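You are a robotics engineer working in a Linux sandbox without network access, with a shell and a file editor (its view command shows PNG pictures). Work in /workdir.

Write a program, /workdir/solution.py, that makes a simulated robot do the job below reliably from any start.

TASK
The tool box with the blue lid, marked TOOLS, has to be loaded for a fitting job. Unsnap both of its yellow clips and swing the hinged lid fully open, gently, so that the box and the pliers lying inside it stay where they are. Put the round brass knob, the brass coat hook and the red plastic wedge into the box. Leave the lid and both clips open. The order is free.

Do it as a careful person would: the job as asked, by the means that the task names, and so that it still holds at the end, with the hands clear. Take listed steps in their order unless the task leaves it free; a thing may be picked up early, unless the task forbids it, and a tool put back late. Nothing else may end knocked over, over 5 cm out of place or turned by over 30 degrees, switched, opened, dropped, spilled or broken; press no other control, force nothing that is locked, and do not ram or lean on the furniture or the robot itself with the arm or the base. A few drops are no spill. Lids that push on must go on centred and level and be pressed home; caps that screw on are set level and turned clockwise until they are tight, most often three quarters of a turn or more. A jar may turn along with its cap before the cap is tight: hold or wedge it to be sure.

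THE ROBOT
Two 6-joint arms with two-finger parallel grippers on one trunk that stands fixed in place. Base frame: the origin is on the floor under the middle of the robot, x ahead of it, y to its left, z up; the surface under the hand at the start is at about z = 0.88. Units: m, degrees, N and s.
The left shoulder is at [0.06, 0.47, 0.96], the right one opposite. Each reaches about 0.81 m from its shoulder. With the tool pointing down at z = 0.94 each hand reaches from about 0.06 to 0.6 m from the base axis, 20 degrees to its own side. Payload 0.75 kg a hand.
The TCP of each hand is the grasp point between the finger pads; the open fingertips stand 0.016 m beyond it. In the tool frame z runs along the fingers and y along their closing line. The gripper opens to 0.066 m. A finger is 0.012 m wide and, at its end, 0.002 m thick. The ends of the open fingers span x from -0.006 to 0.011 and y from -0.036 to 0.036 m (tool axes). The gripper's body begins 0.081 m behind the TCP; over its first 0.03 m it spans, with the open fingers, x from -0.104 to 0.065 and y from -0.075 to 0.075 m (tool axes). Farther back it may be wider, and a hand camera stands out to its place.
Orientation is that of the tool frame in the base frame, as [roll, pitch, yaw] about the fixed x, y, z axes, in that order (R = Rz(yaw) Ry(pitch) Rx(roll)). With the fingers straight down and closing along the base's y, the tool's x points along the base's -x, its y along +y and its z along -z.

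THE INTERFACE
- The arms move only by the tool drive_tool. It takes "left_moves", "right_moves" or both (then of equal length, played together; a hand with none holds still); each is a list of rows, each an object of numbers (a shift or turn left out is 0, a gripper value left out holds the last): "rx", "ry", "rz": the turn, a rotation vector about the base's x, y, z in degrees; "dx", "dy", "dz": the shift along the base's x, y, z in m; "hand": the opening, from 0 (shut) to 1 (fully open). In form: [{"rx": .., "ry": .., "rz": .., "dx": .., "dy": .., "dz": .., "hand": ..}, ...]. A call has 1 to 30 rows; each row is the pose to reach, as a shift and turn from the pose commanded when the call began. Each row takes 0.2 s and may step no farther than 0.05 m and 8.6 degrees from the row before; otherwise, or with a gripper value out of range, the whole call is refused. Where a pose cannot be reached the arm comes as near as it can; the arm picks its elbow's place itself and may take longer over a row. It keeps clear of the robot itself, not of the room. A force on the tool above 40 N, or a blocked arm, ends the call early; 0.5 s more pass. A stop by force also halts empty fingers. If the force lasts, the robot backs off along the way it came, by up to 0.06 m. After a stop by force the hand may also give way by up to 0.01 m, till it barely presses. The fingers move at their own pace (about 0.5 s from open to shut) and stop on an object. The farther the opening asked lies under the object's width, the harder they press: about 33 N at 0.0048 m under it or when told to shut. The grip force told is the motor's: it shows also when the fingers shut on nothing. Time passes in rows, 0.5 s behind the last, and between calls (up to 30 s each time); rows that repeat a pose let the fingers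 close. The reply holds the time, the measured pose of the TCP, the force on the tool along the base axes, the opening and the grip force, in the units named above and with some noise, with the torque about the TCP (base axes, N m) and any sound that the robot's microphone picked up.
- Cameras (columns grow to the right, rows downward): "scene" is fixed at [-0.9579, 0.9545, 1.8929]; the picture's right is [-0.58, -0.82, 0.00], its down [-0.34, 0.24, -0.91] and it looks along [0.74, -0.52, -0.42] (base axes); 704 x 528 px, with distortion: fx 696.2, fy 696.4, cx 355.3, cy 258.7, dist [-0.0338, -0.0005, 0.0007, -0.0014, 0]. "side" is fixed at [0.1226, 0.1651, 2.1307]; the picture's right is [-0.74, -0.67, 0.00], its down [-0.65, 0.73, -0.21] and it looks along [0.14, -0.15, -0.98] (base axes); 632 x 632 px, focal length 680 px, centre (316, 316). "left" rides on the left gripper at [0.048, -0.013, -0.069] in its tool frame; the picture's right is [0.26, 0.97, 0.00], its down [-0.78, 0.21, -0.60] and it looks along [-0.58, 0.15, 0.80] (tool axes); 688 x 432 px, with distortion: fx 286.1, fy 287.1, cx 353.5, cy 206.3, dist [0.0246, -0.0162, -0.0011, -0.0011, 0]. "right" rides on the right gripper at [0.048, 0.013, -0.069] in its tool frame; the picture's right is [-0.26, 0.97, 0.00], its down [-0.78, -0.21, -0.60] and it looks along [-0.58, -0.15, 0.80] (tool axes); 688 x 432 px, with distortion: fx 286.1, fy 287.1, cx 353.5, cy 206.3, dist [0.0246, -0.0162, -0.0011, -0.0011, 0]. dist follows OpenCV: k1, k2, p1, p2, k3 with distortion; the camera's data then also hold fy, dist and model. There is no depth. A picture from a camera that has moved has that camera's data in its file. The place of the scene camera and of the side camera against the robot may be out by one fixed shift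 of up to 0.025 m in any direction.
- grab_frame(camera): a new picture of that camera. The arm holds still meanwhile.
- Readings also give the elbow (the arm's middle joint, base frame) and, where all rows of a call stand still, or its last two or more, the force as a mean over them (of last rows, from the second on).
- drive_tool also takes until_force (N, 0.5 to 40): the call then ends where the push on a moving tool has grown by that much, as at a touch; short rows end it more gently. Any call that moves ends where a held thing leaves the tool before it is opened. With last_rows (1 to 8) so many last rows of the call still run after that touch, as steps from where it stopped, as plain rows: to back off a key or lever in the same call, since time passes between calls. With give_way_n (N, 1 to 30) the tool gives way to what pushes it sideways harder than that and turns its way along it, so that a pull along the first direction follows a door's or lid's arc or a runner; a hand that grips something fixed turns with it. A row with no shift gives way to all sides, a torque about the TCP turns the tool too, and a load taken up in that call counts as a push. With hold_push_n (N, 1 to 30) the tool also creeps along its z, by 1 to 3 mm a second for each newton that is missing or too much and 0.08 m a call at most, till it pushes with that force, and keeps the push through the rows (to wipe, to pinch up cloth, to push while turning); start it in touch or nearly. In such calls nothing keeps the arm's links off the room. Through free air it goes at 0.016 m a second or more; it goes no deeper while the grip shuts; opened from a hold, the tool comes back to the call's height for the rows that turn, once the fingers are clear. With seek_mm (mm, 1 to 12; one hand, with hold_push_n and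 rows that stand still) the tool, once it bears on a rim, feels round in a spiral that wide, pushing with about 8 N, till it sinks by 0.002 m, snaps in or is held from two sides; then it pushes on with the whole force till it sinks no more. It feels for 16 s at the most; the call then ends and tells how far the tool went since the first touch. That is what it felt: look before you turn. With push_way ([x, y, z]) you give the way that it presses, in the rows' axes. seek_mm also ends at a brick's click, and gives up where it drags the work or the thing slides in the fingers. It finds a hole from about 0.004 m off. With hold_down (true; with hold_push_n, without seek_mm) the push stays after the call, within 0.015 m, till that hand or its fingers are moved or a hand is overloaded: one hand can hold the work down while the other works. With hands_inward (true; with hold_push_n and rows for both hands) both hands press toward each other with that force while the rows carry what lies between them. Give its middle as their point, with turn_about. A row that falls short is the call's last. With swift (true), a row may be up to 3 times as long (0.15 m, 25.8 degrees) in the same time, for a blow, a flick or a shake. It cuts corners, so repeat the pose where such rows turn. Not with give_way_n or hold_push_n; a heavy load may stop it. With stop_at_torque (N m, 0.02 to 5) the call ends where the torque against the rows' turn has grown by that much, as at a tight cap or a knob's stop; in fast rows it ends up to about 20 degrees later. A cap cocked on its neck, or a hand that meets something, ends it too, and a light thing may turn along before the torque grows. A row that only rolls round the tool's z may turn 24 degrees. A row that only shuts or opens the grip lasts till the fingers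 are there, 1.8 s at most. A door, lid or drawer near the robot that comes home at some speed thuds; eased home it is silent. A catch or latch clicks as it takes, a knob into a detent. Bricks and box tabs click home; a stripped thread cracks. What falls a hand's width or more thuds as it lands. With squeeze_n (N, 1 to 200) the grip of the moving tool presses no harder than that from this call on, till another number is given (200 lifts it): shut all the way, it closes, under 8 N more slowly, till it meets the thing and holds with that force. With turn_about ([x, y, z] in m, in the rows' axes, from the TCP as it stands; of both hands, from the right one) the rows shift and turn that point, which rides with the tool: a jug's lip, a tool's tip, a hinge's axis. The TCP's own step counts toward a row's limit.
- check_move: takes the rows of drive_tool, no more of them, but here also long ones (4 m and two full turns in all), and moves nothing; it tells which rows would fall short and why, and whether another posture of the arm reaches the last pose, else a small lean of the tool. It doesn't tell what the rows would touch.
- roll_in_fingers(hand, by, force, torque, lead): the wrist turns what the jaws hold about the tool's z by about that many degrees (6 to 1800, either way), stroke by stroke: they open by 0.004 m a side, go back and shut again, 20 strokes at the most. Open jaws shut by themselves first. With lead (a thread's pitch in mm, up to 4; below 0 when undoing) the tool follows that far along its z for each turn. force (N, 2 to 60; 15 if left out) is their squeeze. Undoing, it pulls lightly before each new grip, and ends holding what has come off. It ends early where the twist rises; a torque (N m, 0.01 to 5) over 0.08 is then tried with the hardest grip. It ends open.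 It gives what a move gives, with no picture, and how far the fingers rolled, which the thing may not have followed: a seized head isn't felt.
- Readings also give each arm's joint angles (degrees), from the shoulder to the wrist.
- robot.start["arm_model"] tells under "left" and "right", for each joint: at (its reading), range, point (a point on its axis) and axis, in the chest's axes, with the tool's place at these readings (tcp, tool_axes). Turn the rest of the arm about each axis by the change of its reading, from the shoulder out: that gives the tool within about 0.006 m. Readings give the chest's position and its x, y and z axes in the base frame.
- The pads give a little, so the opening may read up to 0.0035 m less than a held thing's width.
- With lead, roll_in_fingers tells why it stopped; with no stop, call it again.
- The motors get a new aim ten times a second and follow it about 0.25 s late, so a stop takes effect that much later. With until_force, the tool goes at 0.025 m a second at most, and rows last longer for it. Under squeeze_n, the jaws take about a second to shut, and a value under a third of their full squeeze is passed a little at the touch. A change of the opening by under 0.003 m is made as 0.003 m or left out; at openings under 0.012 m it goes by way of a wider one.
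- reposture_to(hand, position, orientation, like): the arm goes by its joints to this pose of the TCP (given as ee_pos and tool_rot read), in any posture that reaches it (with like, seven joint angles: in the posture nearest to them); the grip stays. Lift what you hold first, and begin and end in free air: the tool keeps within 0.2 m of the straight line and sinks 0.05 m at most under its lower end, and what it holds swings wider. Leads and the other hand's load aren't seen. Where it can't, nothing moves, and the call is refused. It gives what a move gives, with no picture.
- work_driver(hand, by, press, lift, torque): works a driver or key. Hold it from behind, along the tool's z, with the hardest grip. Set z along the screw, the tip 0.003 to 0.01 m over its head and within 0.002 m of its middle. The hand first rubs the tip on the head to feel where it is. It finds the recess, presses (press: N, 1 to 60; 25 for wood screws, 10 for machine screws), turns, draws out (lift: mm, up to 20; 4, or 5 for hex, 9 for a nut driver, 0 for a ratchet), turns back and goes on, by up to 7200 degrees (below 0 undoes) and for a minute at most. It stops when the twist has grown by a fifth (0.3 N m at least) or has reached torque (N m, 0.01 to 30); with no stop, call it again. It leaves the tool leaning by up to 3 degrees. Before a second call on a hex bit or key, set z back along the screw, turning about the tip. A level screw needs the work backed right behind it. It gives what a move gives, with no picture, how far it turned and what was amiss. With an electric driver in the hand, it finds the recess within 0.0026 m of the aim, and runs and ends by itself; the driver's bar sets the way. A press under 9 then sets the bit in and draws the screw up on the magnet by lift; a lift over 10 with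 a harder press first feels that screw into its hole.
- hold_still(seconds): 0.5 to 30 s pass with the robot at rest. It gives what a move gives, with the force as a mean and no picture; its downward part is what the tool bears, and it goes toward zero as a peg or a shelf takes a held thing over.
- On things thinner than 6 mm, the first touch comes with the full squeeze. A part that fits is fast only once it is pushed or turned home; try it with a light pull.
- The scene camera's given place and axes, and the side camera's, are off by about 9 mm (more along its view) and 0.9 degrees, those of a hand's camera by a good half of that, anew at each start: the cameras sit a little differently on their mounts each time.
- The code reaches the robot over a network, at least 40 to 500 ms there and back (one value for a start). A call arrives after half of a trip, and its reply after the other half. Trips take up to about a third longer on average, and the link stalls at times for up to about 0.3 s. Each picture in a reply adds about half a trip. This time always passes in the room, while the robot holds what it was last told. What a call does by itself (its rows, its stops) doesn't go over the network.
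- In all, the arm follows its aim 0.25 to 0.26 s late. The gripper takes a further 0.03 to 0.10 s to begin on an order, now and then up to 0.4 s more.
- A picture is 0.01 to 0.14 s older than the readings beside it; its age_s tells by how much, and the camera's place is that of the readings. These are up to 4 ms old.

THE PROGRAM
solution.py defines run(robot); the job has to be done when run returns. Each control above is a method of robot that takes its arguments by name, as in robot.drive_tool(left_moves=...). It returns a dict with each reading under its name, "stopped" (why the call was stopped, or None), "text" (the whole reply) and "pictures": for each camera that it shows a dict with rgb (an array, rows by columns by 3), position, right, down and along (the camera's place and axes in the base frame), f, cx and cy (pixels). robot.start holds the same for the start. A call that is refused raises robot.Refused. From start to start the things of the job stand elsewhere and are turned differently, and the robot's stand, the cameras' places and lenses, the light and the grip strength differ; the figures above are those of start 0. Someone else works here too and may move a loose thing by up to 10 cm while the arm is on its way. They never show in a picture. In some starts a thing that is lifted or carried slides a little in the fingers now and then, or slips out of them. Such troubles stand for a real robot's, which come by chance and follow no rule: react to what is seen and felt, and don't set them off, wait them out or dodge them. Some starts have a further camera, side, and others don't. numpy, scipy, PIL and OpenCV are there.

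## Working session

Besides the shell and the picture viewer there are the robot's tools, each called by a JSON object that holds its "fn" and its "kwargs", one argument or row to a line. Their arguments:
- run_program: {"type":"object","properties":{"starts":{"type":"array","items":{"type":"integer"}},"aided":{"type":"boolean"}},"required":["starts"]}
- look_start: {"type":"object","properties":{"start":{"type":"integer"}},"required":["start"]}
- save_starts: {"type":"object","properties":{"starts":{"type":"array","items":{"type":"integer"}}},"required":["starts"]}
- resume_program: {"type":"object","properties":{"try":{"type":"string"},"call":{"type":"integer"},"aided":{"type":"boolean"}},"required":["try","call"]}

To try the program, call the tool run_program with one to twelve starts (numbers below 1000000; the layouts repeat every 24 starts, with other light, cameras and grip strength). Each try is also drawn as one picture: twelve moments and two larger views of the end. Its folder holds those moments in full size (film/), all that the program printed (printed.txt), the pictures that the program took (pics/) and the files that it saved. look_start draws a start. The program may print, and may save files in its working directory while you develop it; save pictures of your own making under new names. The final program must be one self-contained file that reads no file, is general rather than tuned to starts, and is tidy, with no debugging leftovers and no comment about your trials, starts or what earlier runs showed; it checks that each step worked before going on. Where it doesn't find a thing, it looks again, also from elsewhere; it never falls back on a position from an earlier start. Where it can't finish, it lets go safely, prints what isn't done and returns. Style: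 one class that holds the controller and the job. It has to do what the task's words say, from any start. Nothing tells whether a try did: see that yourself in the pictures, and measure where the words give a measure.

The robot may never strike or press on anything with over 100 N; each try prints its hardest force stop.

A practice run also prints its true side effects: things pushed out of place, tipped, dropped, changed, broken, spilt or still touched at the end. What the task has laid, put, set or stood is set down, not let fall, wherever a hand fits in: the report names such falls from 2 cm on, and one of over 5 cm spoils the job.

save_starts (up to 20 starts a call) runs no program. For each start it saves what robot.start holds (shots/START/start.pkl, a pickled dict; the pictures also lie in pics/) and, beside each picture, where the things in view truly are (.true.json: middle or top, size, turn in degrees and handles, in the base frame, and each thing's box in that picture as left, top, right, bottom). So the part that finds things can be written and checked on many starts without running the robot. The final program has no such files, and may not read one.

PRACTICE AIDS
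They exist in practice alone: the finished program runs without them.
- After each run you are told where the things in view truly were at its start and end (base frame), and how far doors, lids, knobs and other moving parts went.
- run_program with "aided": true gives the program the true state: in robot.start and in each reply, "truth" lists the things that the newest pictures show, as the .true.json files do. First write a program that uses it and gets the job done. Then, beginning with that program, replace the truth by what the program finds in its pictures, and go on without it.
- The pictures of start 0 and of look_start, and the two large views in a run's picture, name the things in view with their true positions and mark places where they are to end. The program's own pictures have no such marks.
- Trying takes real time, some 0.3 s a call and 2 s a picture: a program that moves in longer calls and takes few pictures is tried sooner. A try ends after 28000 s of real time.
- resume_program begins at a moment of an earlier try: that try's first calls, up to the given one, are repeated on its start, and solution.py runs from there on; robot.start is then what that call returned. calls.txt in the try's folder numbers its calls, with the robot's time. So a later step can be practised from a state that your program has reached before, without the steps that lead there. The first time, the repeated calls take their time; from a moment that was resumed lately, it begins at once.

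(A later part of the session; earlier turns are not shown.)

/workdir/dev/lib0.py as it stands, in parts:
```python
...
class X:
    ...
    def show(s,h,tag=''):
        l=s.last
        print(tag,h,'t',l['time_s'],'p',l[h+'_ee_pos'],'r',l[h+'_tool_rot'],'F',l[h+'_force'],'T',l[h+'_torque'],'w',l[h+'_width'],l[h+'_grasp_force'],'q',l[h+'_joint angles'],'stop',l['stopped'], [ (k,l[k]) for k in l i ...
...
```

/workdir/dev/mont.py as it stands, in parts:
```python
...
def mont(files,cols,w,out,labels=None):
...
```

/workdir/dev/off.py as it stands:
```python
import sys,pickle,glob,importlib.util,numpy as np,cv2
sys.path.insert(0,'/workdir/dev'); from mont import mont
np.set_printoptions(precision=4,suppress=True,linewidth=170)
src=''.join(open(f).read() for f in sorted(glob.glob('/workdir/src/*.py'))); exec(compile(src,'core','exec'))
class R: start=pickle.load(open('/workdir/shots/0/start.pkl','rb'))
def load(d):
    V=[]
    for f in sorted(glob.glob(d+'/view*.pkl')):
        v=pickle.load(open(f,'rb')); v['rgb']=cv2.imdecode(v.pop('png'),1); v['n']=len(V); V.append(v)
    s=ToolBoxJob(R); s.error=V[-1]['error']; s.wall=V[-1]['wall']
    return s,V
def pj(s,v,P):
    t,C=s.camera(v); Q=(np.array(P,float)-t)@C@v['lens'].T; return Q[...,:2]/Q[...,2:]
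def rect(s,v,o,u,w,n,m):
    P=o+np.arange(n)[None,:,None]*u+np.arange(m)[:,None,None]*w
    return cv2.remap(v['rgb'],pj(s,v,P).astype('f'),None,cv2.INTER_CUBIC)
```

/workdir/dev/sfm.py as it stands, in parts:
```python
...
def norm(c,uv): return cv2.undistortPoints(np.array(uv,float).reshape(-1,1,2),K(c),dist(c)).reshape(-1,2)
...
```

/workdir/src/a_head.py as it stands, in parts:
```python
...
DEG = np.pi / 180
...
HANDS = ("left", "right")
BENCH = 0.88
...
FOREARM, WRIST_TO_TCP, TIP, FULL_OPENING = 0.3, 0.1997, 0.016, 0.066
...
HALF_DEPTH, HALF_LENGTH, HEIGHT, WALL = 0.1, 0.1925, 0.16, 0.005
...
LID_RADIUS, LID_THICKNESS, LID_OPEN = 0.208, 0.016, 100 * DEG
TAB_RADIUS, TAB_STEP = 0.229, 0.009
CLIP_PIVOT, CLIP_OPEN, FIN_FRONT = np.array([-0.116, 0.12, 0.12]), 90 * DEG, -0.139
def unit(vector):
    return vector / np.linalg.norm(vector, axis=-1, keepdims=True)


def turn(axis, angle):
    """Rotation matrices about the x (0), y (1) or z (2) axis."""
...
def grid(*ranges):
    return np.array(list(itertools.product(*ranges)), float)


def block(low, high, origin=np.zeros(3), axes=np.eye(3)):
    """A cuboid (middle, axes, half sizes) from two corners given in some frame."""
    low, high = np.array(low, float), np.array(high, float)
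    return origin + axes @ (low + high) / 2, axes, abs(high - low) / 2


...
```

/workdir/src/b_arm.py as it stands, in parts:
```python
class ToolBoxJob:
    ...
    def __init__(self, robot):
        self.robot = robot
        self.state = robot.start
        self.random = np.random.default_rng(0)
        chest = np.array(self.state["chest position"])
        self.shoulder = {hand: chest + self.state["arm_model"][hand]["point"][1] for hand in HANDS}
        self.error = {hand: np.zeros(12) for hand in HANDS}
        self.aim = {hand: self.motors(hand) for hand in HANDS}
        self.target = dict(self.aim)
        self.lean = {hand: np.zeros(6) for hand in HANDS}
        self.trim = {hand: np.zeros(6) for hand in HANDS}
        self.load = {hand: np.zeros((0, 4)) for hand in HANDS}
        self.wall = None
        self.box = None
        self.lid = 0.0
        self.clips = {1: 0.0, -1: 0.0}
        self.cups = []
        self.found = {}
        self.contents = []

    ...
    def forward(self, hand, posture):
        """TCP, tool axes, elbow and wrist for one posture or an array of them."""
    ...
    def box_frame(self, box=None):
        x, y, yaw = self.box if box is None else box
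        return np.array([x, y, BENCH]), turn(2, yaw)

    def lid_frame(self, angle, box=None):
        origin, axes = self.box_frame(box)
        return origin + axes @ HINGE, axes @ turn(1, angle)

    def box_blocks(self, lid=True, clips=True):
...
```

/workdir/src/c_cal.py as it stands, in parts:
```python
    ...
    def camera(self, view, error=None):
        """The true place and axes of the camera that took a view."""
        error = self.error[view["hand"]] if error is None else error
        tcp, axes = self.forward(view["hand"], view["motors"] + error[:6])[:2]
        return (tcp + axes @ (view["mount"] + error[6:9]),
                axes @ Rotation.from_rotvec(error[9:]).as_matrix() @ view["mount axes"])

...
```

View /workdir/dev/m1.png

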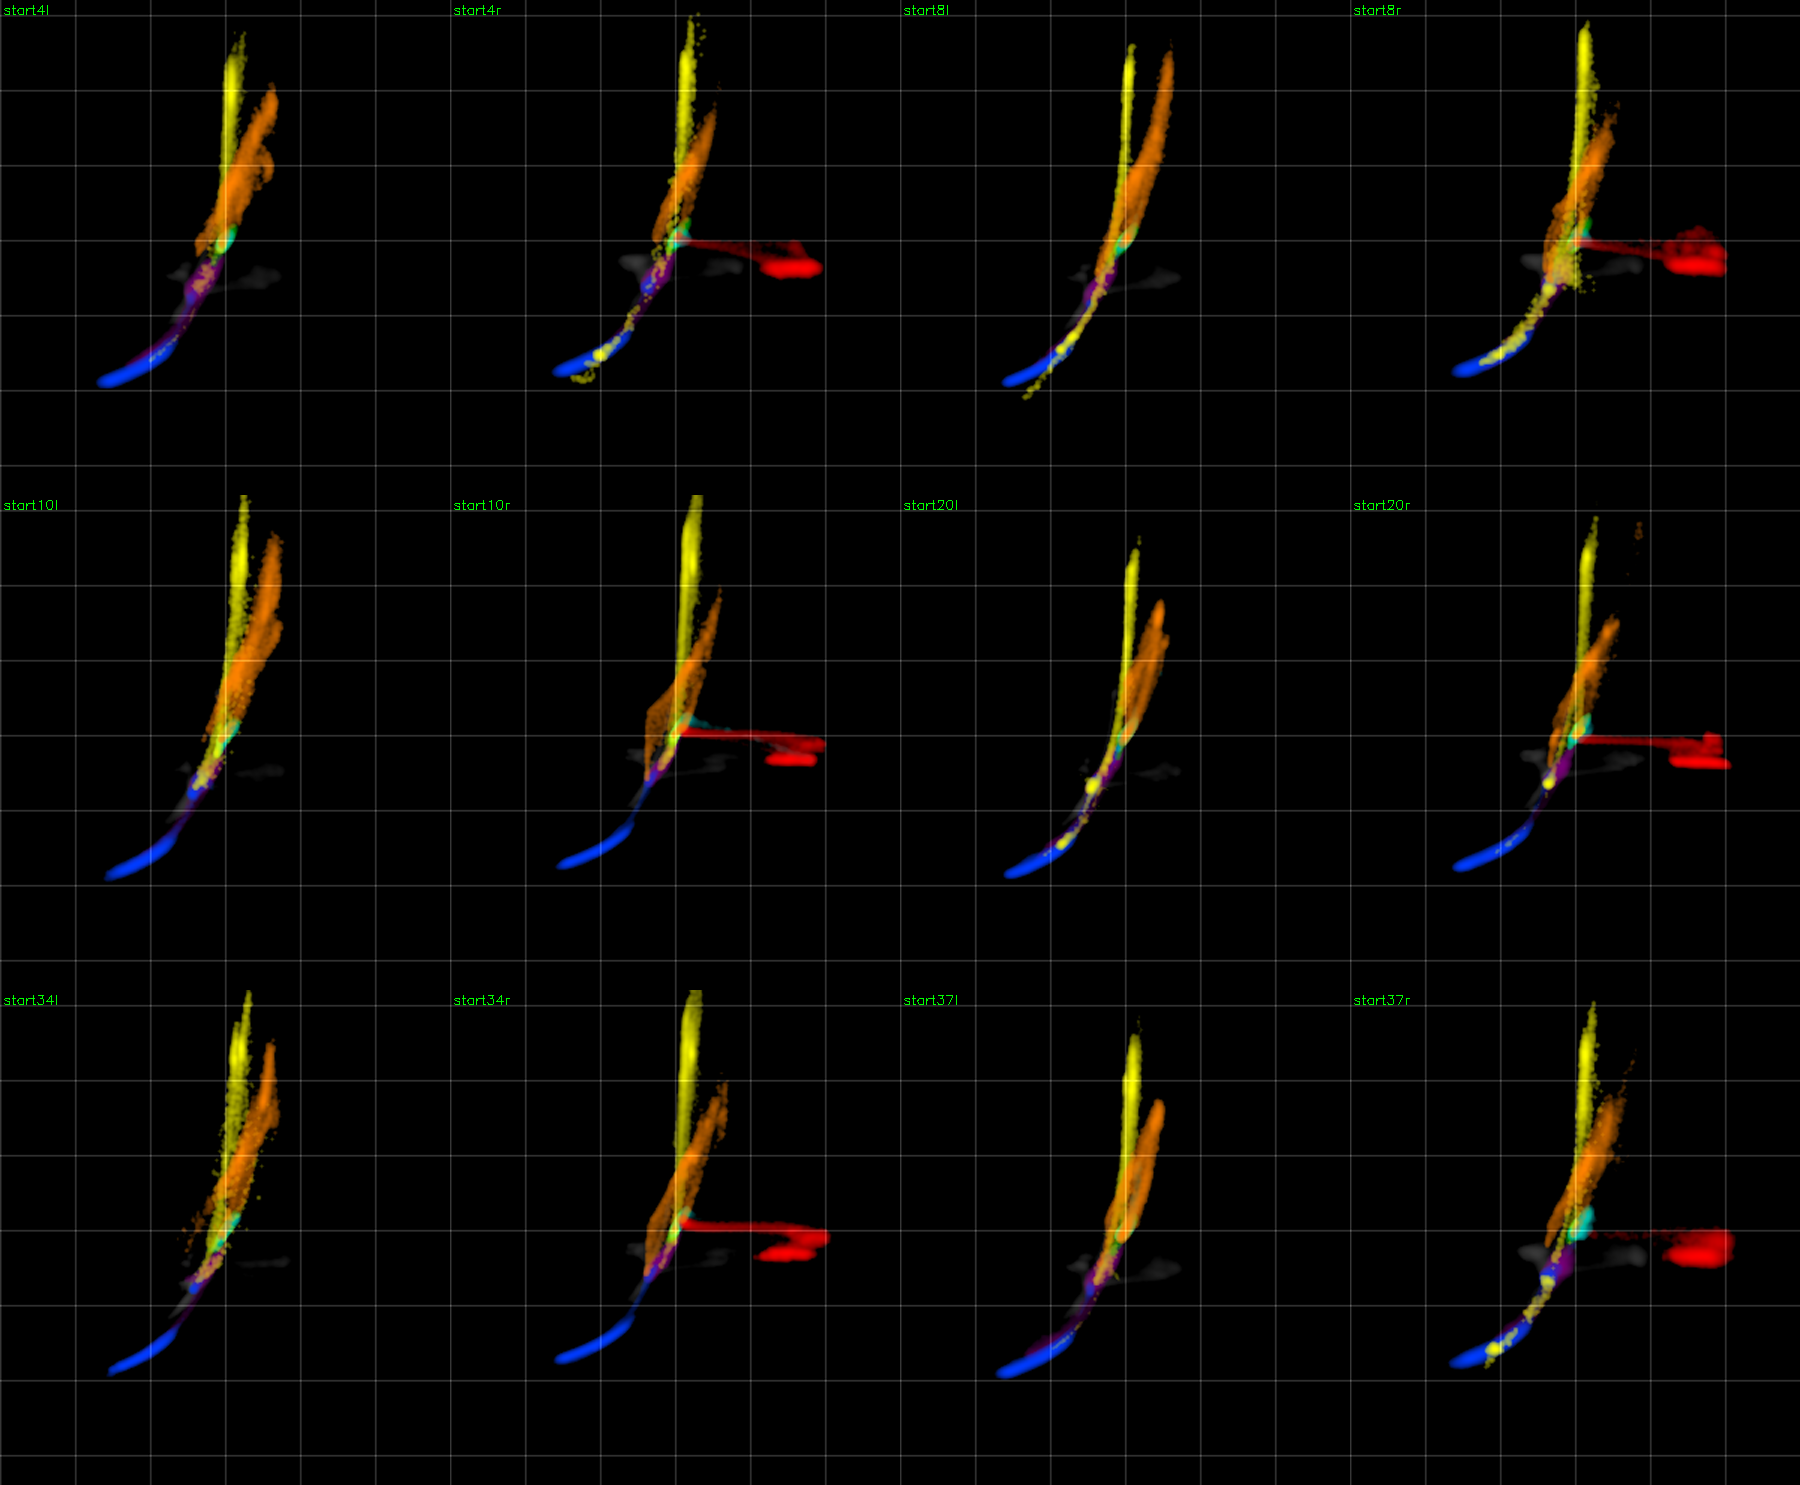

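```bash
cd /workdir && cat > src/a_things.py <<'E'


def corners(cuboid, margin=0.0):
    middle, axes, half = cuboid
    return middle + grid(*[(-1, 1)] * 3) * (half + margin) @ axes.T


def lathe(*profile):
    """The convex parts of a round body, from (radius, height) along its axis."""
    rings = [turn(2, np.arange(12) * 30 * DEG) @ [radius, 0, height] for radius, height in profile]
    return [np.vstack(pair) for pair in zip(rings, rings[1:])]


def bent_rod(radius, *bends):
    ball = radius * unit(np.delete(grid(*[(-1, 0, 1)] * 3), 13, axis=0))
    return [np.vstack([a + ball, b + ball]) for a, b in zip(bends, bends[1:])]


def resting(parts, axis=0, degrees=0):
    """The parts turned over and set on the ground."""
    parts = [part @ turn(axis, degrees * DEG).T for part in parts]
    return [part - Z * np.vstack(parts)[:, 2].min() for part in parts]


# Shapes are lists of convex parts.
LID = [block([-LID_RADIUS, -0.195, 0], [0, 0.195, LID_THICKNESS]),
       block([-TAB_RADIUS, -0.039, TAB_STEP], [-LID_RADIUS, 0.039, LID_THICKNESS])]
CLIP = [block([-0.003, -0.0075, -0.035], [0.003, 0.0075, 0.057]), block([-0.023, -0.003, -0.03], [0, 0.003, 0.025])]
CUP = lathe((0.04, 0), (0.05, 0.08))
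KNOB = lathe((0.012, 0), (0.015, 0.005), (0.005, 0.013), (0.005, 0.02), (0.009, 0.024))
HOOK = [corners(block([-0.03, -0.026, 0], [0.03, -0.022, 0.018]))] + bent_rod(
    0.0043, (0.008, -0.022, 0.009), (-0.016, -0.002, 0.0065), (-0.023, 0.012, 0.005),
    (-0.018, 0.0145, 0.0045), (0, 0.015, 0.0045))
WEDGE = [np.array([[x, y, z] for y in (-0.021, 0.021)
                   for x, z in ((-0.045, 0), (-0.045, 0.015), (0.045, 0.002), (0.045, 0))])]
# Each thing's colour and the ways it can lie, each with its grasps:
# (x, y and height of the contact, height of the fingertips, turn of the closing line, width).
ROUND = np.arange(0, 180, 15) * DEG
THINGS = {
    "wedge": ("red", [
        (resting(WEDGE), [(-0.02, 0, 0.006, 0.001, 0, 0.042)]),
        (resting(WEDGE, 0, 90), [(-0.02, -0.006, 0.03, 0.02, 0, 0.012)])]),
    "coat hook": ("brass", [
        (resting(HOOK), [(-0.009, -0.0035, 0.006, 0.0, 0, 0.045)]),
        (resting(HOOK, 0, 167), [(-0.009, 0.002, 0.006, 0.0, 0, 0.045)]),
        (resting(HOOK, 0, 96), [(-0.012, -0.006, 0.04, 0.022, 0, 0.009)])]),
    "knob": ("brass", [
        (resting(KNOB), [(0, 0, 0.024, 0.012, angle, 0.018) for angle in ROUND]),
        (resting(KNOB, 1, 107), [(0.005, 0, 0.014, 0.003, 0, 0.03)]),
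        (resting(KNOB, 1, 180), [(0, 0, 0.019, 0.007, angle, 0.03) for angle in ROUND])])}
# A colour: weights of log(red / green) and log(blue / green) against white, threshold and softness.
COLOURS = {"blue": (-1, 1, 0.35, 0.15), "red": (1, 0.5, 0.45, 0.2),
           "yellow": (-1.4, -1, 0.5, 0.2), "brass": (-1.4, -1, 0.14, 0.07)}
E
cat > src/d_see.py <<'E'

    # ---------------------------------------------------------------- seeing

    def silhouette(self, view, parts):
        """The pixels that convex parts cover in a view."""
        if "place" not in view:
            view["place"], axes = self.camera(view)
            view["projection"] = axes @ view["lens"].T
        mask = np.zeros(view["rgb"].shape[:2], np.uint8)
        for part in parts:
            points = (part - view["place"]) @ view["projection"]
            ahead = points[:, 2] > 0.01
            if not ahead.all():
                front, back = points[ahead, None], points[~ahead]
                cut = front + (back - front) * (front[..., 2:] - 0.01) / (front - back)[..., 2:]
                points = np.vstack([points[ahead], cut.reshape(-1, 3)])
            if len(points):
                outline = cv2.convexHull((16 * points[:, :2] / points[:, 2:]).astype(np.int32))
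                cv2.fillConvexPoly(mask, outline, 1, shift=4)
        return mask

    def fingers(self, view):
        tcp, axes = self.forward(view["hand"], view["motors"] + self.error[view["hand"]][:6])[:2]
        finger = np.vstack([grid((-0.009, 0.013), (-0.003, 0.005), (TIP + 0.003,)),
                            grid((-0.009, 0.022), (-0.003, 0.051), (-0.075,))]) + Y * view["opening"] / 2
        return [tcp + finger * [1, side, 1] @ axes.T for side in (1, -1)]

    def drawer_fronts(self):
        return grid((self.wall + 0.02, 3), (-3, 3), (BENCH, 3))

    @staticmethod
    def chroma(view):
        red, green, blue = np.moveaxis(np.log(cv2.GaussianBlur(view["rgb"].astype(np.float32), (0, 0), 0.8) + 8), -1, 0)
        return np.dstack([red - green, blue - green])

    def balance(self, views):
        """Takes each camera's white from the labels of the drawers."""
        labels = grid((self.wall,), (-0.6, 0.4), (BENCH + 0.05, BENCH + 0.45))
        for hand in HANDS:
            samples = []
            for view in (view for view in views if view["hand"] == hand):
                dimmest = view["rgb"].min(2)
                shown = (self.silhouette(view, [labels]) > 0) & (view["rgb"].max(2) < 250)
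                samples.append(self.chroma(view)[shown & (dimmest > 0.6 * np.percentile(dimmest, 99))])
            self.white[hand] = np.median(np.vstack(samples), axis=0)

    def evidence(self, views, colour, screens=()):
        """For each view, how each pixel speaks for (1) or against (-1) a colour; 0 where something hides it."""
        *weights, threshold, softness = COLOURS[colour]
        maps = []
        for view in views:
            measure = (self.chroma(view) - self.white[view["hand"]]) @ np.float32(weights)
            hidden = self.silhouette(view, [*screens, *self.fingers(view)])
            maps.append((view, np.clip((measure - threshold) / softness, -1, 1) * (1 - hidden)))
        return maps

    def tally(self, maps, parts):
        """Over the parts' silhouettes: the sum of the evidence and the count of pixels that give any."""
        total = count = 0.0
        for view, evidence in maps:
            mask = self.silhouette(view, parts)
            left, top, width, height = cv2.boundingRect(mask)
            covered = evidence[top:top + height, left:left + width] * mask[top:top + height, left:left + width]
            total, count = total + covered.sum(), count + np.count_nonzero(covered)
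        return total, count

    def agreement(self, maps, parts, least=60):
        """From -1 to 1: how well the pixels under the parts have their colour; near 0 if too few show."""
        total, count = self.tally(maps, parts)
        return total / max(count, least)

    @staticmethod
    def peaks(maps, height, size, count, low=(0.15, -1.0), high=(0.75, 0.8)):
        """The places on a level where the views agree best on a patch of about that size."""
        xs, ys = np.arange(low[0], high[0], 0.004), np.arange(low[1], high[1], 0.004)
        points = np.dstack([*np.meshgrid(xs, ys, indexing="ij"), np.full((len(xs), len(ys)), height)])
        total, seen = np.zeros((2, len(xs), len(ys)), np.float32)
        for view, evidence in maps:
            pixels = ((points - view["place"]) @ view["projection"]).astype(np.float32)
            pixels = np.where(pixels[..., 2:] > 0.01, pixels[..., :2] / np.maximum(pixels[..., 2:], 0.01), -9)
            level = cv2.remap(evidence, pixels, None, cv2.INTER_LINEAR)
            total, seen = total + level, seen + (level != 0)
        patches = cv2.GaussianBlur(np.maximum(total / (seen + 0.5), 0), (0, 0), size / 0.012)
        tops = np.argwhere((patches == cv2.dilate(patches, np.ones((11, 11)))) & (patches > 0.02))
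        return [points[i, j, :2] for i, j in sorted(tops, key=lambda top: -patches[tuple(top)])[:count]]

    @staticmethod
    def climb(merit, start, steps, rounds=4):
        """A pattern search for the best values near the start."""
        best, value = np.array(start, float), merit(start)
        for moves in (np.diag(steps) / 2 ** k for k in range(rounds)):
            for _ in range(8):
                before = value
                for move in (*moves, *-moves):
                    tried = merit(best + move)
                    if tried > value:
                        best, value = best + move, tried
                if value == before:
                    break
        return best, value

    def lid_parts(self, angle, box=None):
        origin, axes = self.lid_frame(angle, box)
        return [origin + corners(part) @ axes.T for part in LID]

    def clip_parts(self, side, angle, box=None):
        origin, axes = self.box_frame(box)
        return [origin + (CLIP_PIVOT * [1, side, 1] + corners(part) @ turn(0, side * angle)) @ axes.T for part in CLIP]

    def find_box(self, views):
        """Places the box by its lid and its clips; tells whether the views bear that out."""
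        blue, yellow = self.evidence(views, "blue"), self.evidence(views, "yellow")

        def clips(box):
            return [part for side, angle in self.clips.items() for part in self.clip_parts(side, angle, box)]

        def merit(box):
            return self.tally(blue, self.lid_parts(self.lid, box))[0] + 2 * self.tally(yellow, clips(box))[0]

        starts = [(*place, 0) for place in self.peaks(blue, BENCH + HEIGHT, 0.2, 1)] if self.box is None else [self.box]
        for start in starts:
            box = self.climb(merit, start, [0.016, 0.016, 4 * DEG], 6)[0]
            self.report = self.agreement(blue, self.lid_parts(self.lid, box)), self.agreement(yellow, clips(box))
            if self.agreement(blue, self.lid_parts(self.lid, box)) > 0.6 and self.agreement(yellow, clips(box)) > 0:
                self.box = box
                return True
        return False

    def find_cups(self, views):
        self.cups = []
        for colour in ("blue", "yellow"):
            maps = self.evidence(views, colour, self.screens())
            for place in self.peaks(maps, BENCH + 0.05, 0.1, 2):
                place = self.climb(lambda at: self.tally(maps, [CUP[0] + [*at, BENCH]])[0], place, [0.016, 0.016])[0]
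                if self.agreement(maps, [CUP[0] + [*place, BENCH]], 1000) > 0.4:
                    self.cups.append(place)
                    break

    def screens(self):
        """Whatever hides the bench or the floor of the box."""
        return ([self.drawer_fronts()] + [corners(cuboid, 0.004) for cuboid in self.box_blocks()]
                + [CUP[0] * 1.2 + [*place, BENCH - 0.006] for place in self.cups])

    def in_box(self, place):
        origin, axes = self.box_frame()
        x, y = (place[:2] - origin[:2]) @ axes[:2, :2]
        return abs(x) < HALF_DEPTH and abs(y) < HALF_LENGTH

    def thing_frame(self, place):
        return np.array([*place[:2], BENCH + WALL * self.in_box(place)]), turn(2, place[2])

    def thing_parts(self, name, rest, place):
        origin, axes = self.thing_frame(np.asarray(place))
        return [origin + part @ axes.T for part in THINGS[name][1][rest][0]]

    def outline(self, name):
        rest, place = self.found[name]
        points = np.vstack(THINGS[name][1][rest][0])
        return block(points.min(0), points.max(0), *self.thing_frame(place))

    def fit_thing(self, maps, name, spot):
        """The way of lying and the place near a spot in which a thing explains the most, and how much."""
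        fits = []
        for rest, (parts, _) in enumerate(THINGS[name][1]):
            def merit(place):
                return self.tally(maps, self.thing_parts(name, rest, place))[0]

            middle = np.vstack(parts).mean(0)
            starts = [(*(spot - (turn(2, yaw) @ middle)[:2]), yaw) for yaw in np.arange(0, 360, 20) * DEG]
            rough = [self.climb(merit, start, [0.008, 0.008, 12 * DEG], 2) for start in sorted(starts, key=merit)[-4:]]
            place, value = self.climb(merit, max(rough, key=lambda fit: fit[1])[0], [0.002, 0.002, 3 * DEG], 3)
            fits.append((value, rest, place))
        return fits
E
python3 - <<'E'
import re
p='/workdir/src/b_arm.py'; t=open(p).read()
t=t.replace("        self.wall = None\n","        self.white = {}\n        self.wall = None\n")
open(p,'w').write(t)
E
cat > dev/p1.py <<'E'
from off import *
import time
DS=['runs/009_start4','runs/010_start8','runs/010_start10','runs/011_start20','runs/011_start34','runs/011_start37']
NM={'wedge':'levelling wedge','coat hook':'coat hook','knob':'cabinet knob'}
def tp(T,n): return np.r_[T[n]['centre'][:2],(T[n]['yaw']+90*(n=='tool box'))*DEG]
def df(a,b): d=np.array(a)-b; return np.r_[d[:2]*1000,(d[2]/DEG+180)%360-180].round(1)
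if __name__=='__main__':
  for d in DS:
    s,V=load(d); S=V[:20]; T=V[19]['truth']; t=time.time(); s.balance(S); ok=s.find_box(S); print(d,s.white,ok,np.round(s.report,2),df(s.box,tp(T,'tool box')),round(time.time()-t,1))
    t=time.time(); s.find_cups(S); print(' cups',[(c-T[n]['centre'][:2]).round(3) for c,n in zip(s.cups,('parts cup','screw cup'))],round(time.time()-t,1))
    for col in('red','brass'):
        t=time.time(); M=s.evidence(S,col,s.screens())
        for spot in s.peaks(M,BENCH+0.008,0.04,5):
            m=[x for x in M if s.tally([x],[KNOB[1]+[*spot,BENCH]])[1]>10]
            print('  ',col,spot,len(m),end=' ')
            for n in THINGS:
                if THINGS[n][0]==col:
                    F=s.fit_thing(m,n,spot); v,r,p=max(F,key=lambda f:f[0]); print(n,[int(f[0]) for f in F],round(s.agreement(m,s.thing_parts(n,r,p)),2),df(p,tp(T,NM[n])),end=' ')
            print(round(time.time()-t,1))
E
OMP_NUM_THREADS=1 timeout 550 python3 dev/p1.py
```

```text
runs/009_start4 {'left': array([-0.0187, -0.024 ], dtype=float32), 'right': array([-0.0271, -0.0106], dtype=float32)} True [0.9  0.29] [ 2.   1.5 -0.4] 1.0
 cups [array([0.004, 0.   ]), array([0.   , 0.003])] 0.4
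   red [ 0.458 -0.336] 5 wedge [8038, 4257] 0.88 [3.5 1.  1. ] 0.2
   brass [ 0.358 -0.26 ] 5 coat hook [-453, -212, 125] 0.03 [  23.1 -607.4 -108.8] knob [2558, 2087, 2047] 0.87 [ 1.5  1.  86.5] 0.5
   brass [0.338 0.376] 2 coat hook [164, -202, 240] 0.15 [ 15.3  12.5 122. ] knob [275, 401, 239] 0.54 [-10.8 636.4 131.8] 0.7
   brass [0.586 0.7  ] 5 coat hook [470, 501, 525] 0.47 [249.6 352.1 -93.8] knob [341, 308, 271] 0.49 [230.  952.   85.8] 1.1
runs/010_start8 {'left': array([-0.0269, -0.0265], dtype=float32), 'right': array([ 0.0308, -0.0262], dtype=float32)} True [0.91 0.12] [ 1. -2.  0.] 0.8
 cups [array([ 0.002, -0.002])] 0.3
   red [ 0.454 -0.416] 6 wedge [6360, 4469] 0.86 [ 3.5 -2.   1. ] 0.2
   brass [0.342 0.544] 4 coat hook [2222, 2512, 2609] 0.95 [ 28.8 214.6 -71. ] knob [1336, 1344, 1440] 1.0 [ 60. 901. 130.] 0.5
   brass [0.334 0.48 ] 4 coat hook [2292, 2366, 2495] 0.94 [ 16.5 209.2 102.5] knob [1313, 1304, 1396] 0.9 [ 50.5 827.  156.8] 0.8
   brass [0.334 0.312] 2 coat hook [870, 380, 452] 0.53 [ -14.3  -15.8 -171.2] knob [453, 617, 522] 0.73 [ 52.2 657.3 113.5] 1.0
   brass [ 0.282 -0.356] 1 coat hook [-72, -99, -38] -0.1 [ -43.2 -673.    35.2] knob [162, 123, 147] 0.7 [  2.   -2.  160.8] 1.1
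   brass [0.582 0.66 ] 6 coat hook [1166, 909, 1069] 0.47 [263.1 347.7 -63. ] knob [587, 592, 504] 0.51 [298.9 981.2  78.2] 1.7
runs/010_start10 {'left': array([-0.005 , -0.0479], dtype=float32), 'right': array([ 0.0277, -0.0624], dtype=float32)} True [0.91 0.49] [ 6.   0.5 -1. ] 0.8
 cups [array([ 0.006, -0.004]), array([ 0.003, -0.002])] 0.3
   red [ 0.598 -0.608] 4 wedge [3317, 2926] 0.8 [10. -2.  0.] 0.2
   brass [0.618 0.572] 5 coat hook [1419, 1110, 1397] 0.65 [277.8 467.9 -73. ] knob [869, 884, 855] 0.82 [ 165.8 1101.9   93. ] 0.5
   brass [0.354 0.096] 6 coat hook [669, 865, 894] 0.25 [ 10.8  -9.8 -28.8] knob [832, 1014, 774] 0.58 [-91.  630.   92.5] 1.0
   brass [ 0.446 -0.532] 4 coat hook [-245, -267, 34] 0.02 [  88.8 -636.8  -25. ] knob [844, 759, 767] 0.73 [   4.    1. -137.] 1.3
   brass [0.542 0.524] 6 coat hook [1877, 1772, 1548] 0.71 [239.3 442.8 115. ] knob [623, 542, 516] 0.4 [  97. 1058. -123.] 1.8
   brass [0.522 0.568] 7 coat hook [1592, 1131, 1132] 0.52 [217.5 462.   75. ] knob [470, 499, 475] 0.36 [  73.8 1125.1   74.8] 2.4
runs/011_start20 {'left': array([-0.0052, -0.0063], dtype=float32), 'right': array([-0.0257,  0.0135], dtype=float32)} True [0.91 0.3 ] [ 4.  -2.   0.2] 0.8
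 cups [array([ 0.006, -0.002])] 0.3
   red [ 0.458 -0.412] 3 wedge [3447, 2083] 0.88 [ 4.5  0.  -3. ] 0.2
   brass [0.398 0.508] 4 coat hook [1945, 2207, 2266] 0.95 [ 14.3 290.5 114.2] knob [1229, 1238, 1277] 1.0 [ 52.  987.  -28.5] 0.5
   brass [0.354 0.492] 4 coat hook [1780, 2222, 2308] 0.85 [-40.7 283.5  77.5] knob [1294, 1290, 1361] 0.89 [  2.  973.  -71.7] 0.8
   brass [0.382 0.448] 3 coat hook [1449, 1412, 1665] 0.88 [-41.1 237.5 -24.5] knob [885, 911, 980] 0.96 [ 29.5 915.  -80.2] 1.0
   brass [0.41  0.216] 7 coat hook [792, 377, 1073] 0.2 [ 16.3   5.1 129. ] knob [1094, 1280, 919] 0.46 [ 52.8 690.8 174. ] 1.6
   brass [ 0.35  -0.476] 3 coat hook [-284, -436, -108] -0.08 [ -27.7 -678.8 -168. ] knob [667, 538, 613] 0.7 [  3.   0. -94.] 1.8
runs/011_start34 {'left': array([ 0.1972, -0.1645], dtype=float32), 'right': array([ 0.0177, -0.0618], dtype=float32)} True [0.9  0.53] [ 4.   0.  -0.5] 0.8
 cups [array([ 0.006, -0.006]), array([0.001, 0.   ])] 0.3
   red [ 0.598 -0.6  ] 4 wedge [2915, 2711] 0.78 [ 8.  -1.  -0.8] 0.2
   brass [0.606 0.568] 7 coat hook [2457, 2262, 2561] 0.69 [248.8 445.6 -99.5] knob [1341, 1354, 1317] 0.85 [ 153.  1098.    92.5] 0.6
   brass [ 0.202 -0.964] 1 coat hook [229, 266, 211] 0.72 [ -175.8 -1083.1   -28.2] knob [96, 118, 98] 0.72 [-242.9 -394.2  -15. ] 0.7
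   brass [0.35  0.096] 7 coat hook [662, 841, 879] 0.24 [  1.3  -3.8 -54.2] knob [731, 882, 612] 0.53 [-101.   626.    98.5] 1.3
   brass [ 0.442 -0.532] 5 coat hook [-485, -515, -444] -0.23 [  78.7 -635.1   94.2] knob [596, 493, 542] 0.6 [   2.     1.  -110.5] 1.6
runs/011_start37 {'left': array([-0.0876,  0.0291], dtype=float32), 'right': array([-0.019 , -0.0277], dtype=float32)} True [0.92 0.28] [ 2.  -1.  -0.2] 0.8
 cups [array([ 0.004, -0.002]), array([0.002, 0.001])] 0.3
   red [ 0.474 -0.212] 7 wedge [10849, 5191] 0.88 [ 2.  -0.5  0.5] 0.2
   brass [ 0.398 -0.216] 5 coat hook [-295, -695, -283] -0.08 [ 124.6 -608.5  168. ] knob [1612, 1354, 1264] 0.75 [   1.    -1.  -169.2] 0.5
   brass [0.306 0.388] 2 coat hook [975, 119, 159] 0.62 [ 5. -4.  0.] knob [254, 354, 236] 0.47 [-86.6 589.2 134.5] 0.7
   brass [0.434 0.764] 3 coat hook [206, 227, 262] 0.37 [175.1 353.6 -29. ] knob [145, 101, 103] 0.4 [  84.   962.  -166.5] 1.0
```

```bash
cd /workdir && python3 - <<'E'
p='/workdir/src/a_things.py'; t=open(p).read()
i=t.index('# A colour:')
t=t[:i]+'''# A colour passes tests on log(red / green) and log(blue / green) against white: weights, threshold, softness.
COLOURS = {"blue": [(-1, 1, 0.35, 0.15)], "red": [(1, 0.5, 0.45, 0.2)],
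           "yellow": [(-1.4, -1, 0.45, 0.2), (1, 0, 0.0, 0.05)], "brass": [(-1.4, -1, 0.14, 0.07), (1, 0, -0.03, 0.05)]}
'''
open(p,'w').write(t)
p='/workdir/src/d_see.py'; t=open(p).read()
t=t.replace('''        *weights, threshold, softness = COLOURS[colour]
''','')
t=t.replace('''            measure = (self.chroma(view) - self.white[view["hand"]]) @ np.float32(weights)
''','''            chroma = self.chroma(view) - self.white[view["hand"]]
            tests = [(chroma @ np.float32(weights) - threshold) / soft for *weights, threshold, soft in COLOURS[colour]]
''').replace("np.clip((measure - threshold) / softness, -1, 1)","np.clip(np.min(tests, axis=0), -1, 1)")
t=t.replace("level = cv2.remap(evidence, pixels, None, cv2.INTER_LINEAR)","level = cv2.dilate(cv2.remap(evidence, pixels, None, cv2.INTER_LINEAR), np.ones((3, 3)))")
open(p,'w').write(t)
E
cat > dev/p2.py <<'E'
from p1 import *
ims=[]
for d in DS:
    s,V=load(d); S=V[:20]; T=V[19]['truth']; s.balance(S); s.find_box(S); s.find_cups(S); print(d,len(s.cups))
    for n,tn in NM.items():
        C=[v for v in V if v['tag']==tn]; col=THINGS[n][0]; M=s.evidence(C,col,s.screens()); T=C[-1]['truth']
        p,val=s.climb(lambda p:s.tally(M,[P+Z*p[3] for P in s.thing_parts(n,0,p[:3])])[0],np.r_[tp(T,tn),0],[.002,.002,2*DEG,.002],4)
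        print('  ',n,'joint',df(p[:3],tp(T,tn)),'dz',round(p[3]*1000,1),end=' | ')
        for m in M:
            F=s.fit_thing([m],n,tp(T,tn)[:2]); ar=s.tally([m],s.thing_parts(n,0,F[0][2]))[1]
            print(df(F[0][2],tp(T,tn))[:2+(n!='knob')],np.round([f[0]/ar for f in F],2),end=' ')
        print()
        if n!='wedge': ims.append(cv2.cvtColor((M[1][1][:300,170:520]*127+128).astype(np.uint8),cv2.COLOR_GRAY2BGR))
    for col in('brass',):
        M=s.evidence(S,col,s.screens()); print('   peaks',[(p.round(2).tolist(),[n for n,tn in NM.items() if np.linalg.norm(p-tp(T,tn)[:2])<0.035]) for p in s.peaks(M,BENCH+0.008,0.04,5)])
mont(ims,6,300,'dev/m1.png',['']*99)
E
OMP_NUM_THREADS=1 timeout 550 python3 dev/p2.py
```

```text
runs/009_start4 2
   wedge joint [2.5 1.8 0.7] dz 1.5 | [2.5 1.5 0.8] [0.99 0.45] [4. 2. 0.] [0.97 0.54] [2.  3.  0.2] [0.98 0.79] 
   coat hook joint [ 2.5 -1.5  0.5] dz -1.5 | [ 2.9 -1.1  0. ] [ 0.77 -0.08 -0.03] [ 2.4 -1.2  0.5] [ 0.63 -0.08 -0.05] [1.9 0.3 2. ] [0.63 0.12 0.26] 
   knob joint [2.  1.5 4.5] dz 0.5 | [2.  1.5] [0.91 0.74 0.78] [3. 2.] [0.9  0.61 0.45] [2. 2.] [0.94 0.88 0.82] 
   peaks [([0.36, -0.26], ['knob']), ([0.34, 0.37], ['coat hook'])]
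runs/010_start8 1
   wedge joint [ 3.  -1.5  0.2] dz 1.0 | [ 3.5 -2.   0. ] [0.96 0.41] [ 3.  -1.5  0.7] [0.96 0.54] [2. 1. 1.] [0.95 0.43] 
   coat hook joint [3.7 2.  1.8] dz 0.0 | [4.  2.  1.5] [0.72 0.1  0.22] [4.4 0.4 2.5] [0.66 0.11 0.33] [3.3 3.3 2. ] [0.75 0.24 0.3 ] 
   knob joint [ 3.  -1.5  0. ] dz 0.5 | [ 3.5 -1.5] [0.82 0.72 0.72] [ 3.  -1.5] [0.85 0.79 0.73] [4.  0.5] [0.85 0.56 0.36] 
   peaks [([0.32, 0.5], []), ([0.33, 0.53], []), ([0.33, 0.31], ['coat hook']), ([0.28, -0.36], ['knob']), ([0.24, 0.07], [])]
runs/010_start10 2
   wedge joint [ 4.3  2.  -0.2] dz 4.5 | [7.  2.5 0. ] [1.   0.77] [8.5 0.5 0. ] [1.  0.8] [6. 3. 0.] [1.   0.64] 
   coat hook joint [0.5 0.  2. ] dz 0.5 | [-0.2 -0.7  2. ] [0.74 0.08 0.28] [ 2.6 -2.3  3.8] [0.74 0.28 0.37] [0.5 0.5 3.8] [0.76 0.17 0.35] 
   knob joint [ 3.   2.5 -1.8] dz 3.8 | [4.5 2. ] [0.92 0.85 0.81] [8. 1.] [0.89 0.6  0.39] [4.5 4.5] [0.86 0.64 0.72] 
   peaks [([0.35, 0.1], ['coat hook']), ([0.45, -0.53], ['knob'])]
runs/011_start20 2
   wedge joint [ 4.   0.2 -0.5] dz -0.8 | [ 4.   0.  -0.5] [0.94 0.62] [ 3.5  0.  -0.5] [0.93 0.74] [ 4.   1.  -1.8] [0.95 0.42] 
   coat hook joint [ 1.5 -5.5  1.5] dz -0.2 | [ 2.9 -5.6  0.5] [0.73 0.01 0.2 ] [ 1.6 -5.4  2. ] [ 0.69 -0.09 -0.2 ] [-0.6 -5.2 -1.2] [0.71 0.45 0.43] 
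   knob joint [ 5.  -0.8  3.5] dz -2.0 | [ 4.  -0.5] [0.84 0.57 0.74] [3. 0.] [0.7  0.51 0.43] [ 4.5 -1. ] [0.82 0.6  0.7 ] 
   peaks [([0.41, 0.21], ['coat hook']), ([0.35, -0.48], ['knob'])]
runs/011_start34 2
   wedge joint [ 3.7  1.  -0.2] dz 3.5 | [7.5 1.  0. ] [0.99 0.8 ] [10. -2.  0.] [0.99 0.97] [ 6.5  3.  -0.5] [0.99 0.69] 
   coat hook joint [0.8 0.  2.5] dz -2.3 | [-0.9 -0.3  1.5] [0.78 0.13 0.31] [-1.4 -0.3  3. ] [0.71 0.23 0.32] [-0.   2.   4.5] [0.76 0.17 0.34] 
   knob joint [2.7 1.  1. ] dz 2.0 | [3.5 0. ] [0.95 0.83 0.84] [4.5 0.5] [0.85 0.55 0.41] [3.5 2.5] [0.83 0.63 0.69] 
   peaks [([0.35, 0.1], ['coat hook']), ([0.2, -0.97], []), ([0.44, -0.53], ['knob'])]
runs/011_start37 2
   wedge joint [ 1.8 -0.5  0.2] dz 1.5 | [2. 0. 0.] [0.98 0.65] [2. 1. 0.] [0.98 0.6 ] [ 2.   3.  -0.2] [0.97 0.34] 
   coat hook joint [ 3.7 -4.2  0.7] dz 0.5 | [  26.6    6.1 -177.5] [0.32 0.04 0.  ] [ 29.6   0.7 168. ] [ 0.14 -0.02  0.18] [ 2.7 -3.8  1.2] [0.68 0.14 0.17] 
   knob joint [ 2.  -0.5  2. ] dz 0.5 | [ 2.5 -0.5] [0.87 0.82 0.74] [ 2. -1.] [0.82 0.66 0.6 ] [2.5 0.5] [0.84 0.55 0.39] 
   peaks [([0.4, -0.22], ['knob']), ([0.31, 0.4], ['coat hook'])]
```

View /workdir/dev/m1.png

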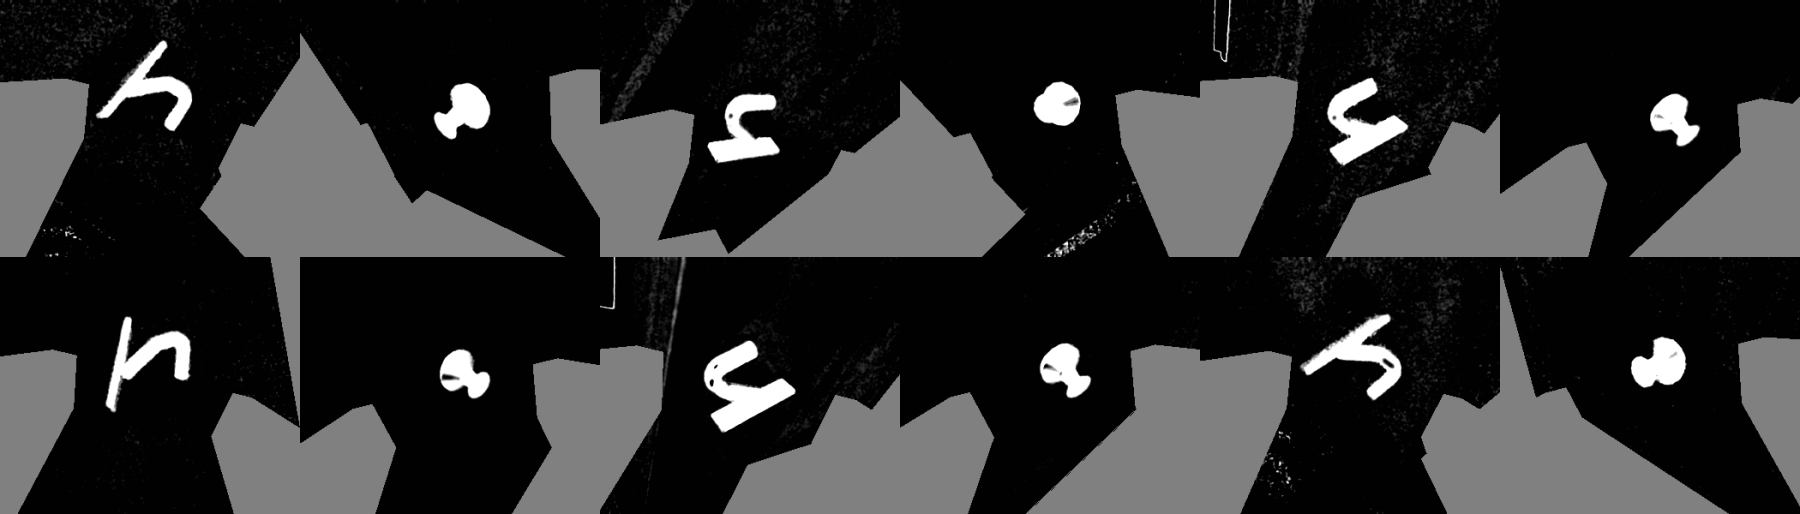

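```bash
cd /workdir && cat > dev/p3.py <<'E'
from p1 import *
data=[]
for d in DS:
    s,V=load(d); S=V[:20]; s.balance(S); s.find_box(S); s.find_cups(S)
    for n,tn in NM.items():
        for v in V:
            if v['tag']==tn: data.append([n,s,s.evidence([v],THINGS[n][0],s.screens()),np.r_[tp(v['truth'],tn)]+[0.002,0,0]])
    if d.endswith('8'):
        M=s.evidence(S,'yellow',s.screens()); P=s.peaks(M,BENCH+.05,.1,3); print(P,V[19]['truth']['screw cup']['centre'])
        c=V[19]['truth']['screw cup']['centre'][:2]; print([np.round(s.tally([m],[CUP[0]+[*c,BENCH]])) for m in M])
        mont([cv2.cvtColor((m[1]*127+128).astype(np.uint8),cv2.COLOR_GRAY2BGR) for m in M[::2]],5,340,'dev/m1.png',['']*20)
def hook(q): return [corners(block([q[0],q[2],0],[q[1],q[3],q[4]]))]+bent_rod(q[5],*np.reshape(q[6:],(-1,3)))
def knob(q): return lathe((q[0],0),*np.reshape(q[1:],(-1,2)))
def wedge(q): return [np.array([[x,y,z] for y in(-q[0],q[0]) for x,z in((q[1],0),(q[1],q[2]),(q[3],q[4]),(q[3],0))])]
for n,f,q in(('coat hook',hook,np.r_[-.03,.03,-.026,-.022,.018,.0043,0.008,-0.022,0.009,-0.016,-0.002,0.0065,-0.023,0.012,0.005,-0.018,0.0145,0.0045,0,0.015,0.0045]),('knob',knob,np.r_[.012,.015,.005,.005,.013,.005,.02,.009,.024]),('wedge',wedge,np.r_[.021,-.045,.015,.045,.002])):
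    D=[x for x in data if x[0]==n]
    put=lambda P,p:[x@turn(2,p[2]).T+[p[0],p[1],BENCH] for x in P]
    for it in range(3):
        P=f(q)
        for x in D: x[3]=x[1].climb(lambda p:x[1].tally(x[2],put(P,p))[0],x[3],[.002,.002,2*DEG],4)[0]
        def m(q): P=f(q); return sum(x[1].tally(x[2],put(P,x[3]))[0] for x in D)
        print(n,round(m(q)),round(np.mean([x[1].agreement(x[2],put(P,x[3])) for x in D]),2)); q=s.climb(m,q,[.001]*len(q),2)[0]
    print((q*1000).round(1))
E
OMP_NUM_THREADS=1 timeout 550 python3 dev/p3.py
```

```text
[array([0.33 , 0.512])] [0.311, 0.51, 0.92]
[array([ 2015., 10334.]), array([0., 0.]), array([1515., 6596.]), array([0., 0.]), array([ 718., 4287.]), array([0., 0.]), array([0., 0.]), array([0., 0.]), array([0., 0.]), array([1646., 2440.]), array([0., 0.]), array([0., 0.]), array([0., 0.]), array([0., 0.]), array([0., 0.]), array([0., 0.]), array([0., 0.]), array([0., 0.]), array([0., 0.]), array([0., 0.])]
coat hook 51464 0.72
coat hook 59037 0.88
coat hook 59857 0.88
[-26.5  31.5 -25.5 -22.5  16.    4.8   7.5 -22.    6.5 -18.   -3.    4.5 -23.    8.5   5.  -18.   14.5   4.5   0.   15.5   5. ]
knob 33901 0.86
knob 34754 0.91
knob 34774 0.91
[12.5 14.5  4.   5.  13.5  4.5 25.   8.5 25.5]
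wedge 198567 0.98
wedge 198617 0.98
wedge 198617 0.98
[ 21. -45.  15.  45.   2.]
```

View /workdir/dev/m1.png

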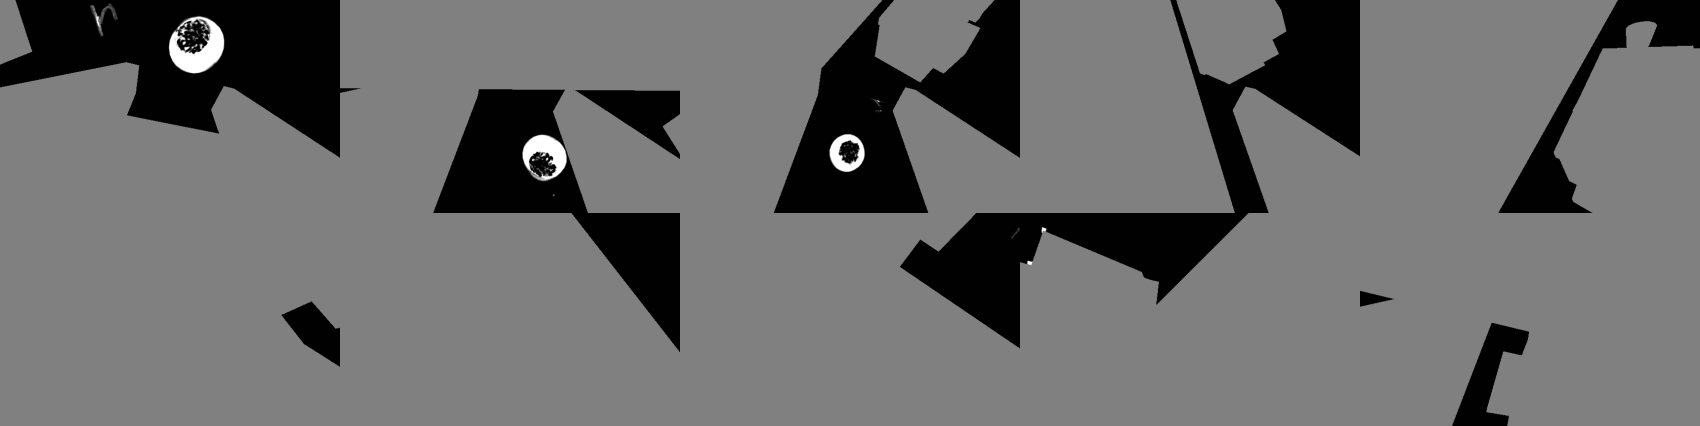

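```bash
cd /workdir && cat > dev/p4.py <<'E'
from p1 import *
ims=[];raw=[]
for d in DS[1:]:
    s,V=load(d)
    for v in V:
        if v['tag']=='inside' and 'pliers' in v['truth']:
            t=v['truth']['pliers']; A=turn(2,t['yaw']*DEG); c=np.r_[t['centre'][:2],0.892]; r=0.0004
            u=pj(s,v,c); cam=s.camera(v)[0]
            if np.linalg.norm((cam-c)[:2])>0.17: continue
            print(d,v['n'],v['hand'],np.array(t['centre'][:2])-v['truth']['tool box']['centre'][:2],t['yaw'],cam-c)
            im=np.ascontiguousarray(rect(s,v,c+A@[-280*r,110*r,0],A[:,0]*r,-A[:,1]*r,560,220)[...,::-1])
            for k in range(-100,101,10):
                for j in range(-40,41,10): cv2.circle(im,(round(280+k/0.4),round(110-j/0.4)),1+(k%50==0 and j==0),(0,255,0),-1)
            ims.append(im)
mont(ims,3,560,'dev/m1.png',['']*19)
E
OMP_NUM_THREADS=1 timeout 550 python3 dev/p4.py
```

```text
runs/010_start8 37 right [-0.008 -0.001] -90.0 [-0.0829 -0.1032  0.2653]
runs/010_start8 39 left [-0.008 -0.001] -90.0 [-0.0922  0.1109  0.2613]
runs/010_start10 37 right [-0.008 -0.001] -90.0 [-0.0963 -0.0912  0.2643]
runs/011_start20 37 right [-0.008 -0.001] -90.0 [-0.0883 -0.0918  0.2558]
runs/011_start20 39 left [-0.008 -0.001] -90.0 [-0.0508  0.1576  0.2433]
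runs/011_start34 36 right [-0.008 -0.001] -90.0 [-0.0895 -0.0622  0.2712]
runs/011_start37 37 left [-0.007 -0.001] -90.0 [-0.0634  0.1361  0.2548]
runs/011_start37 39 right [-0.007 -0.001] -90.0 [-0.0843 -0.1332  0.2418]
```

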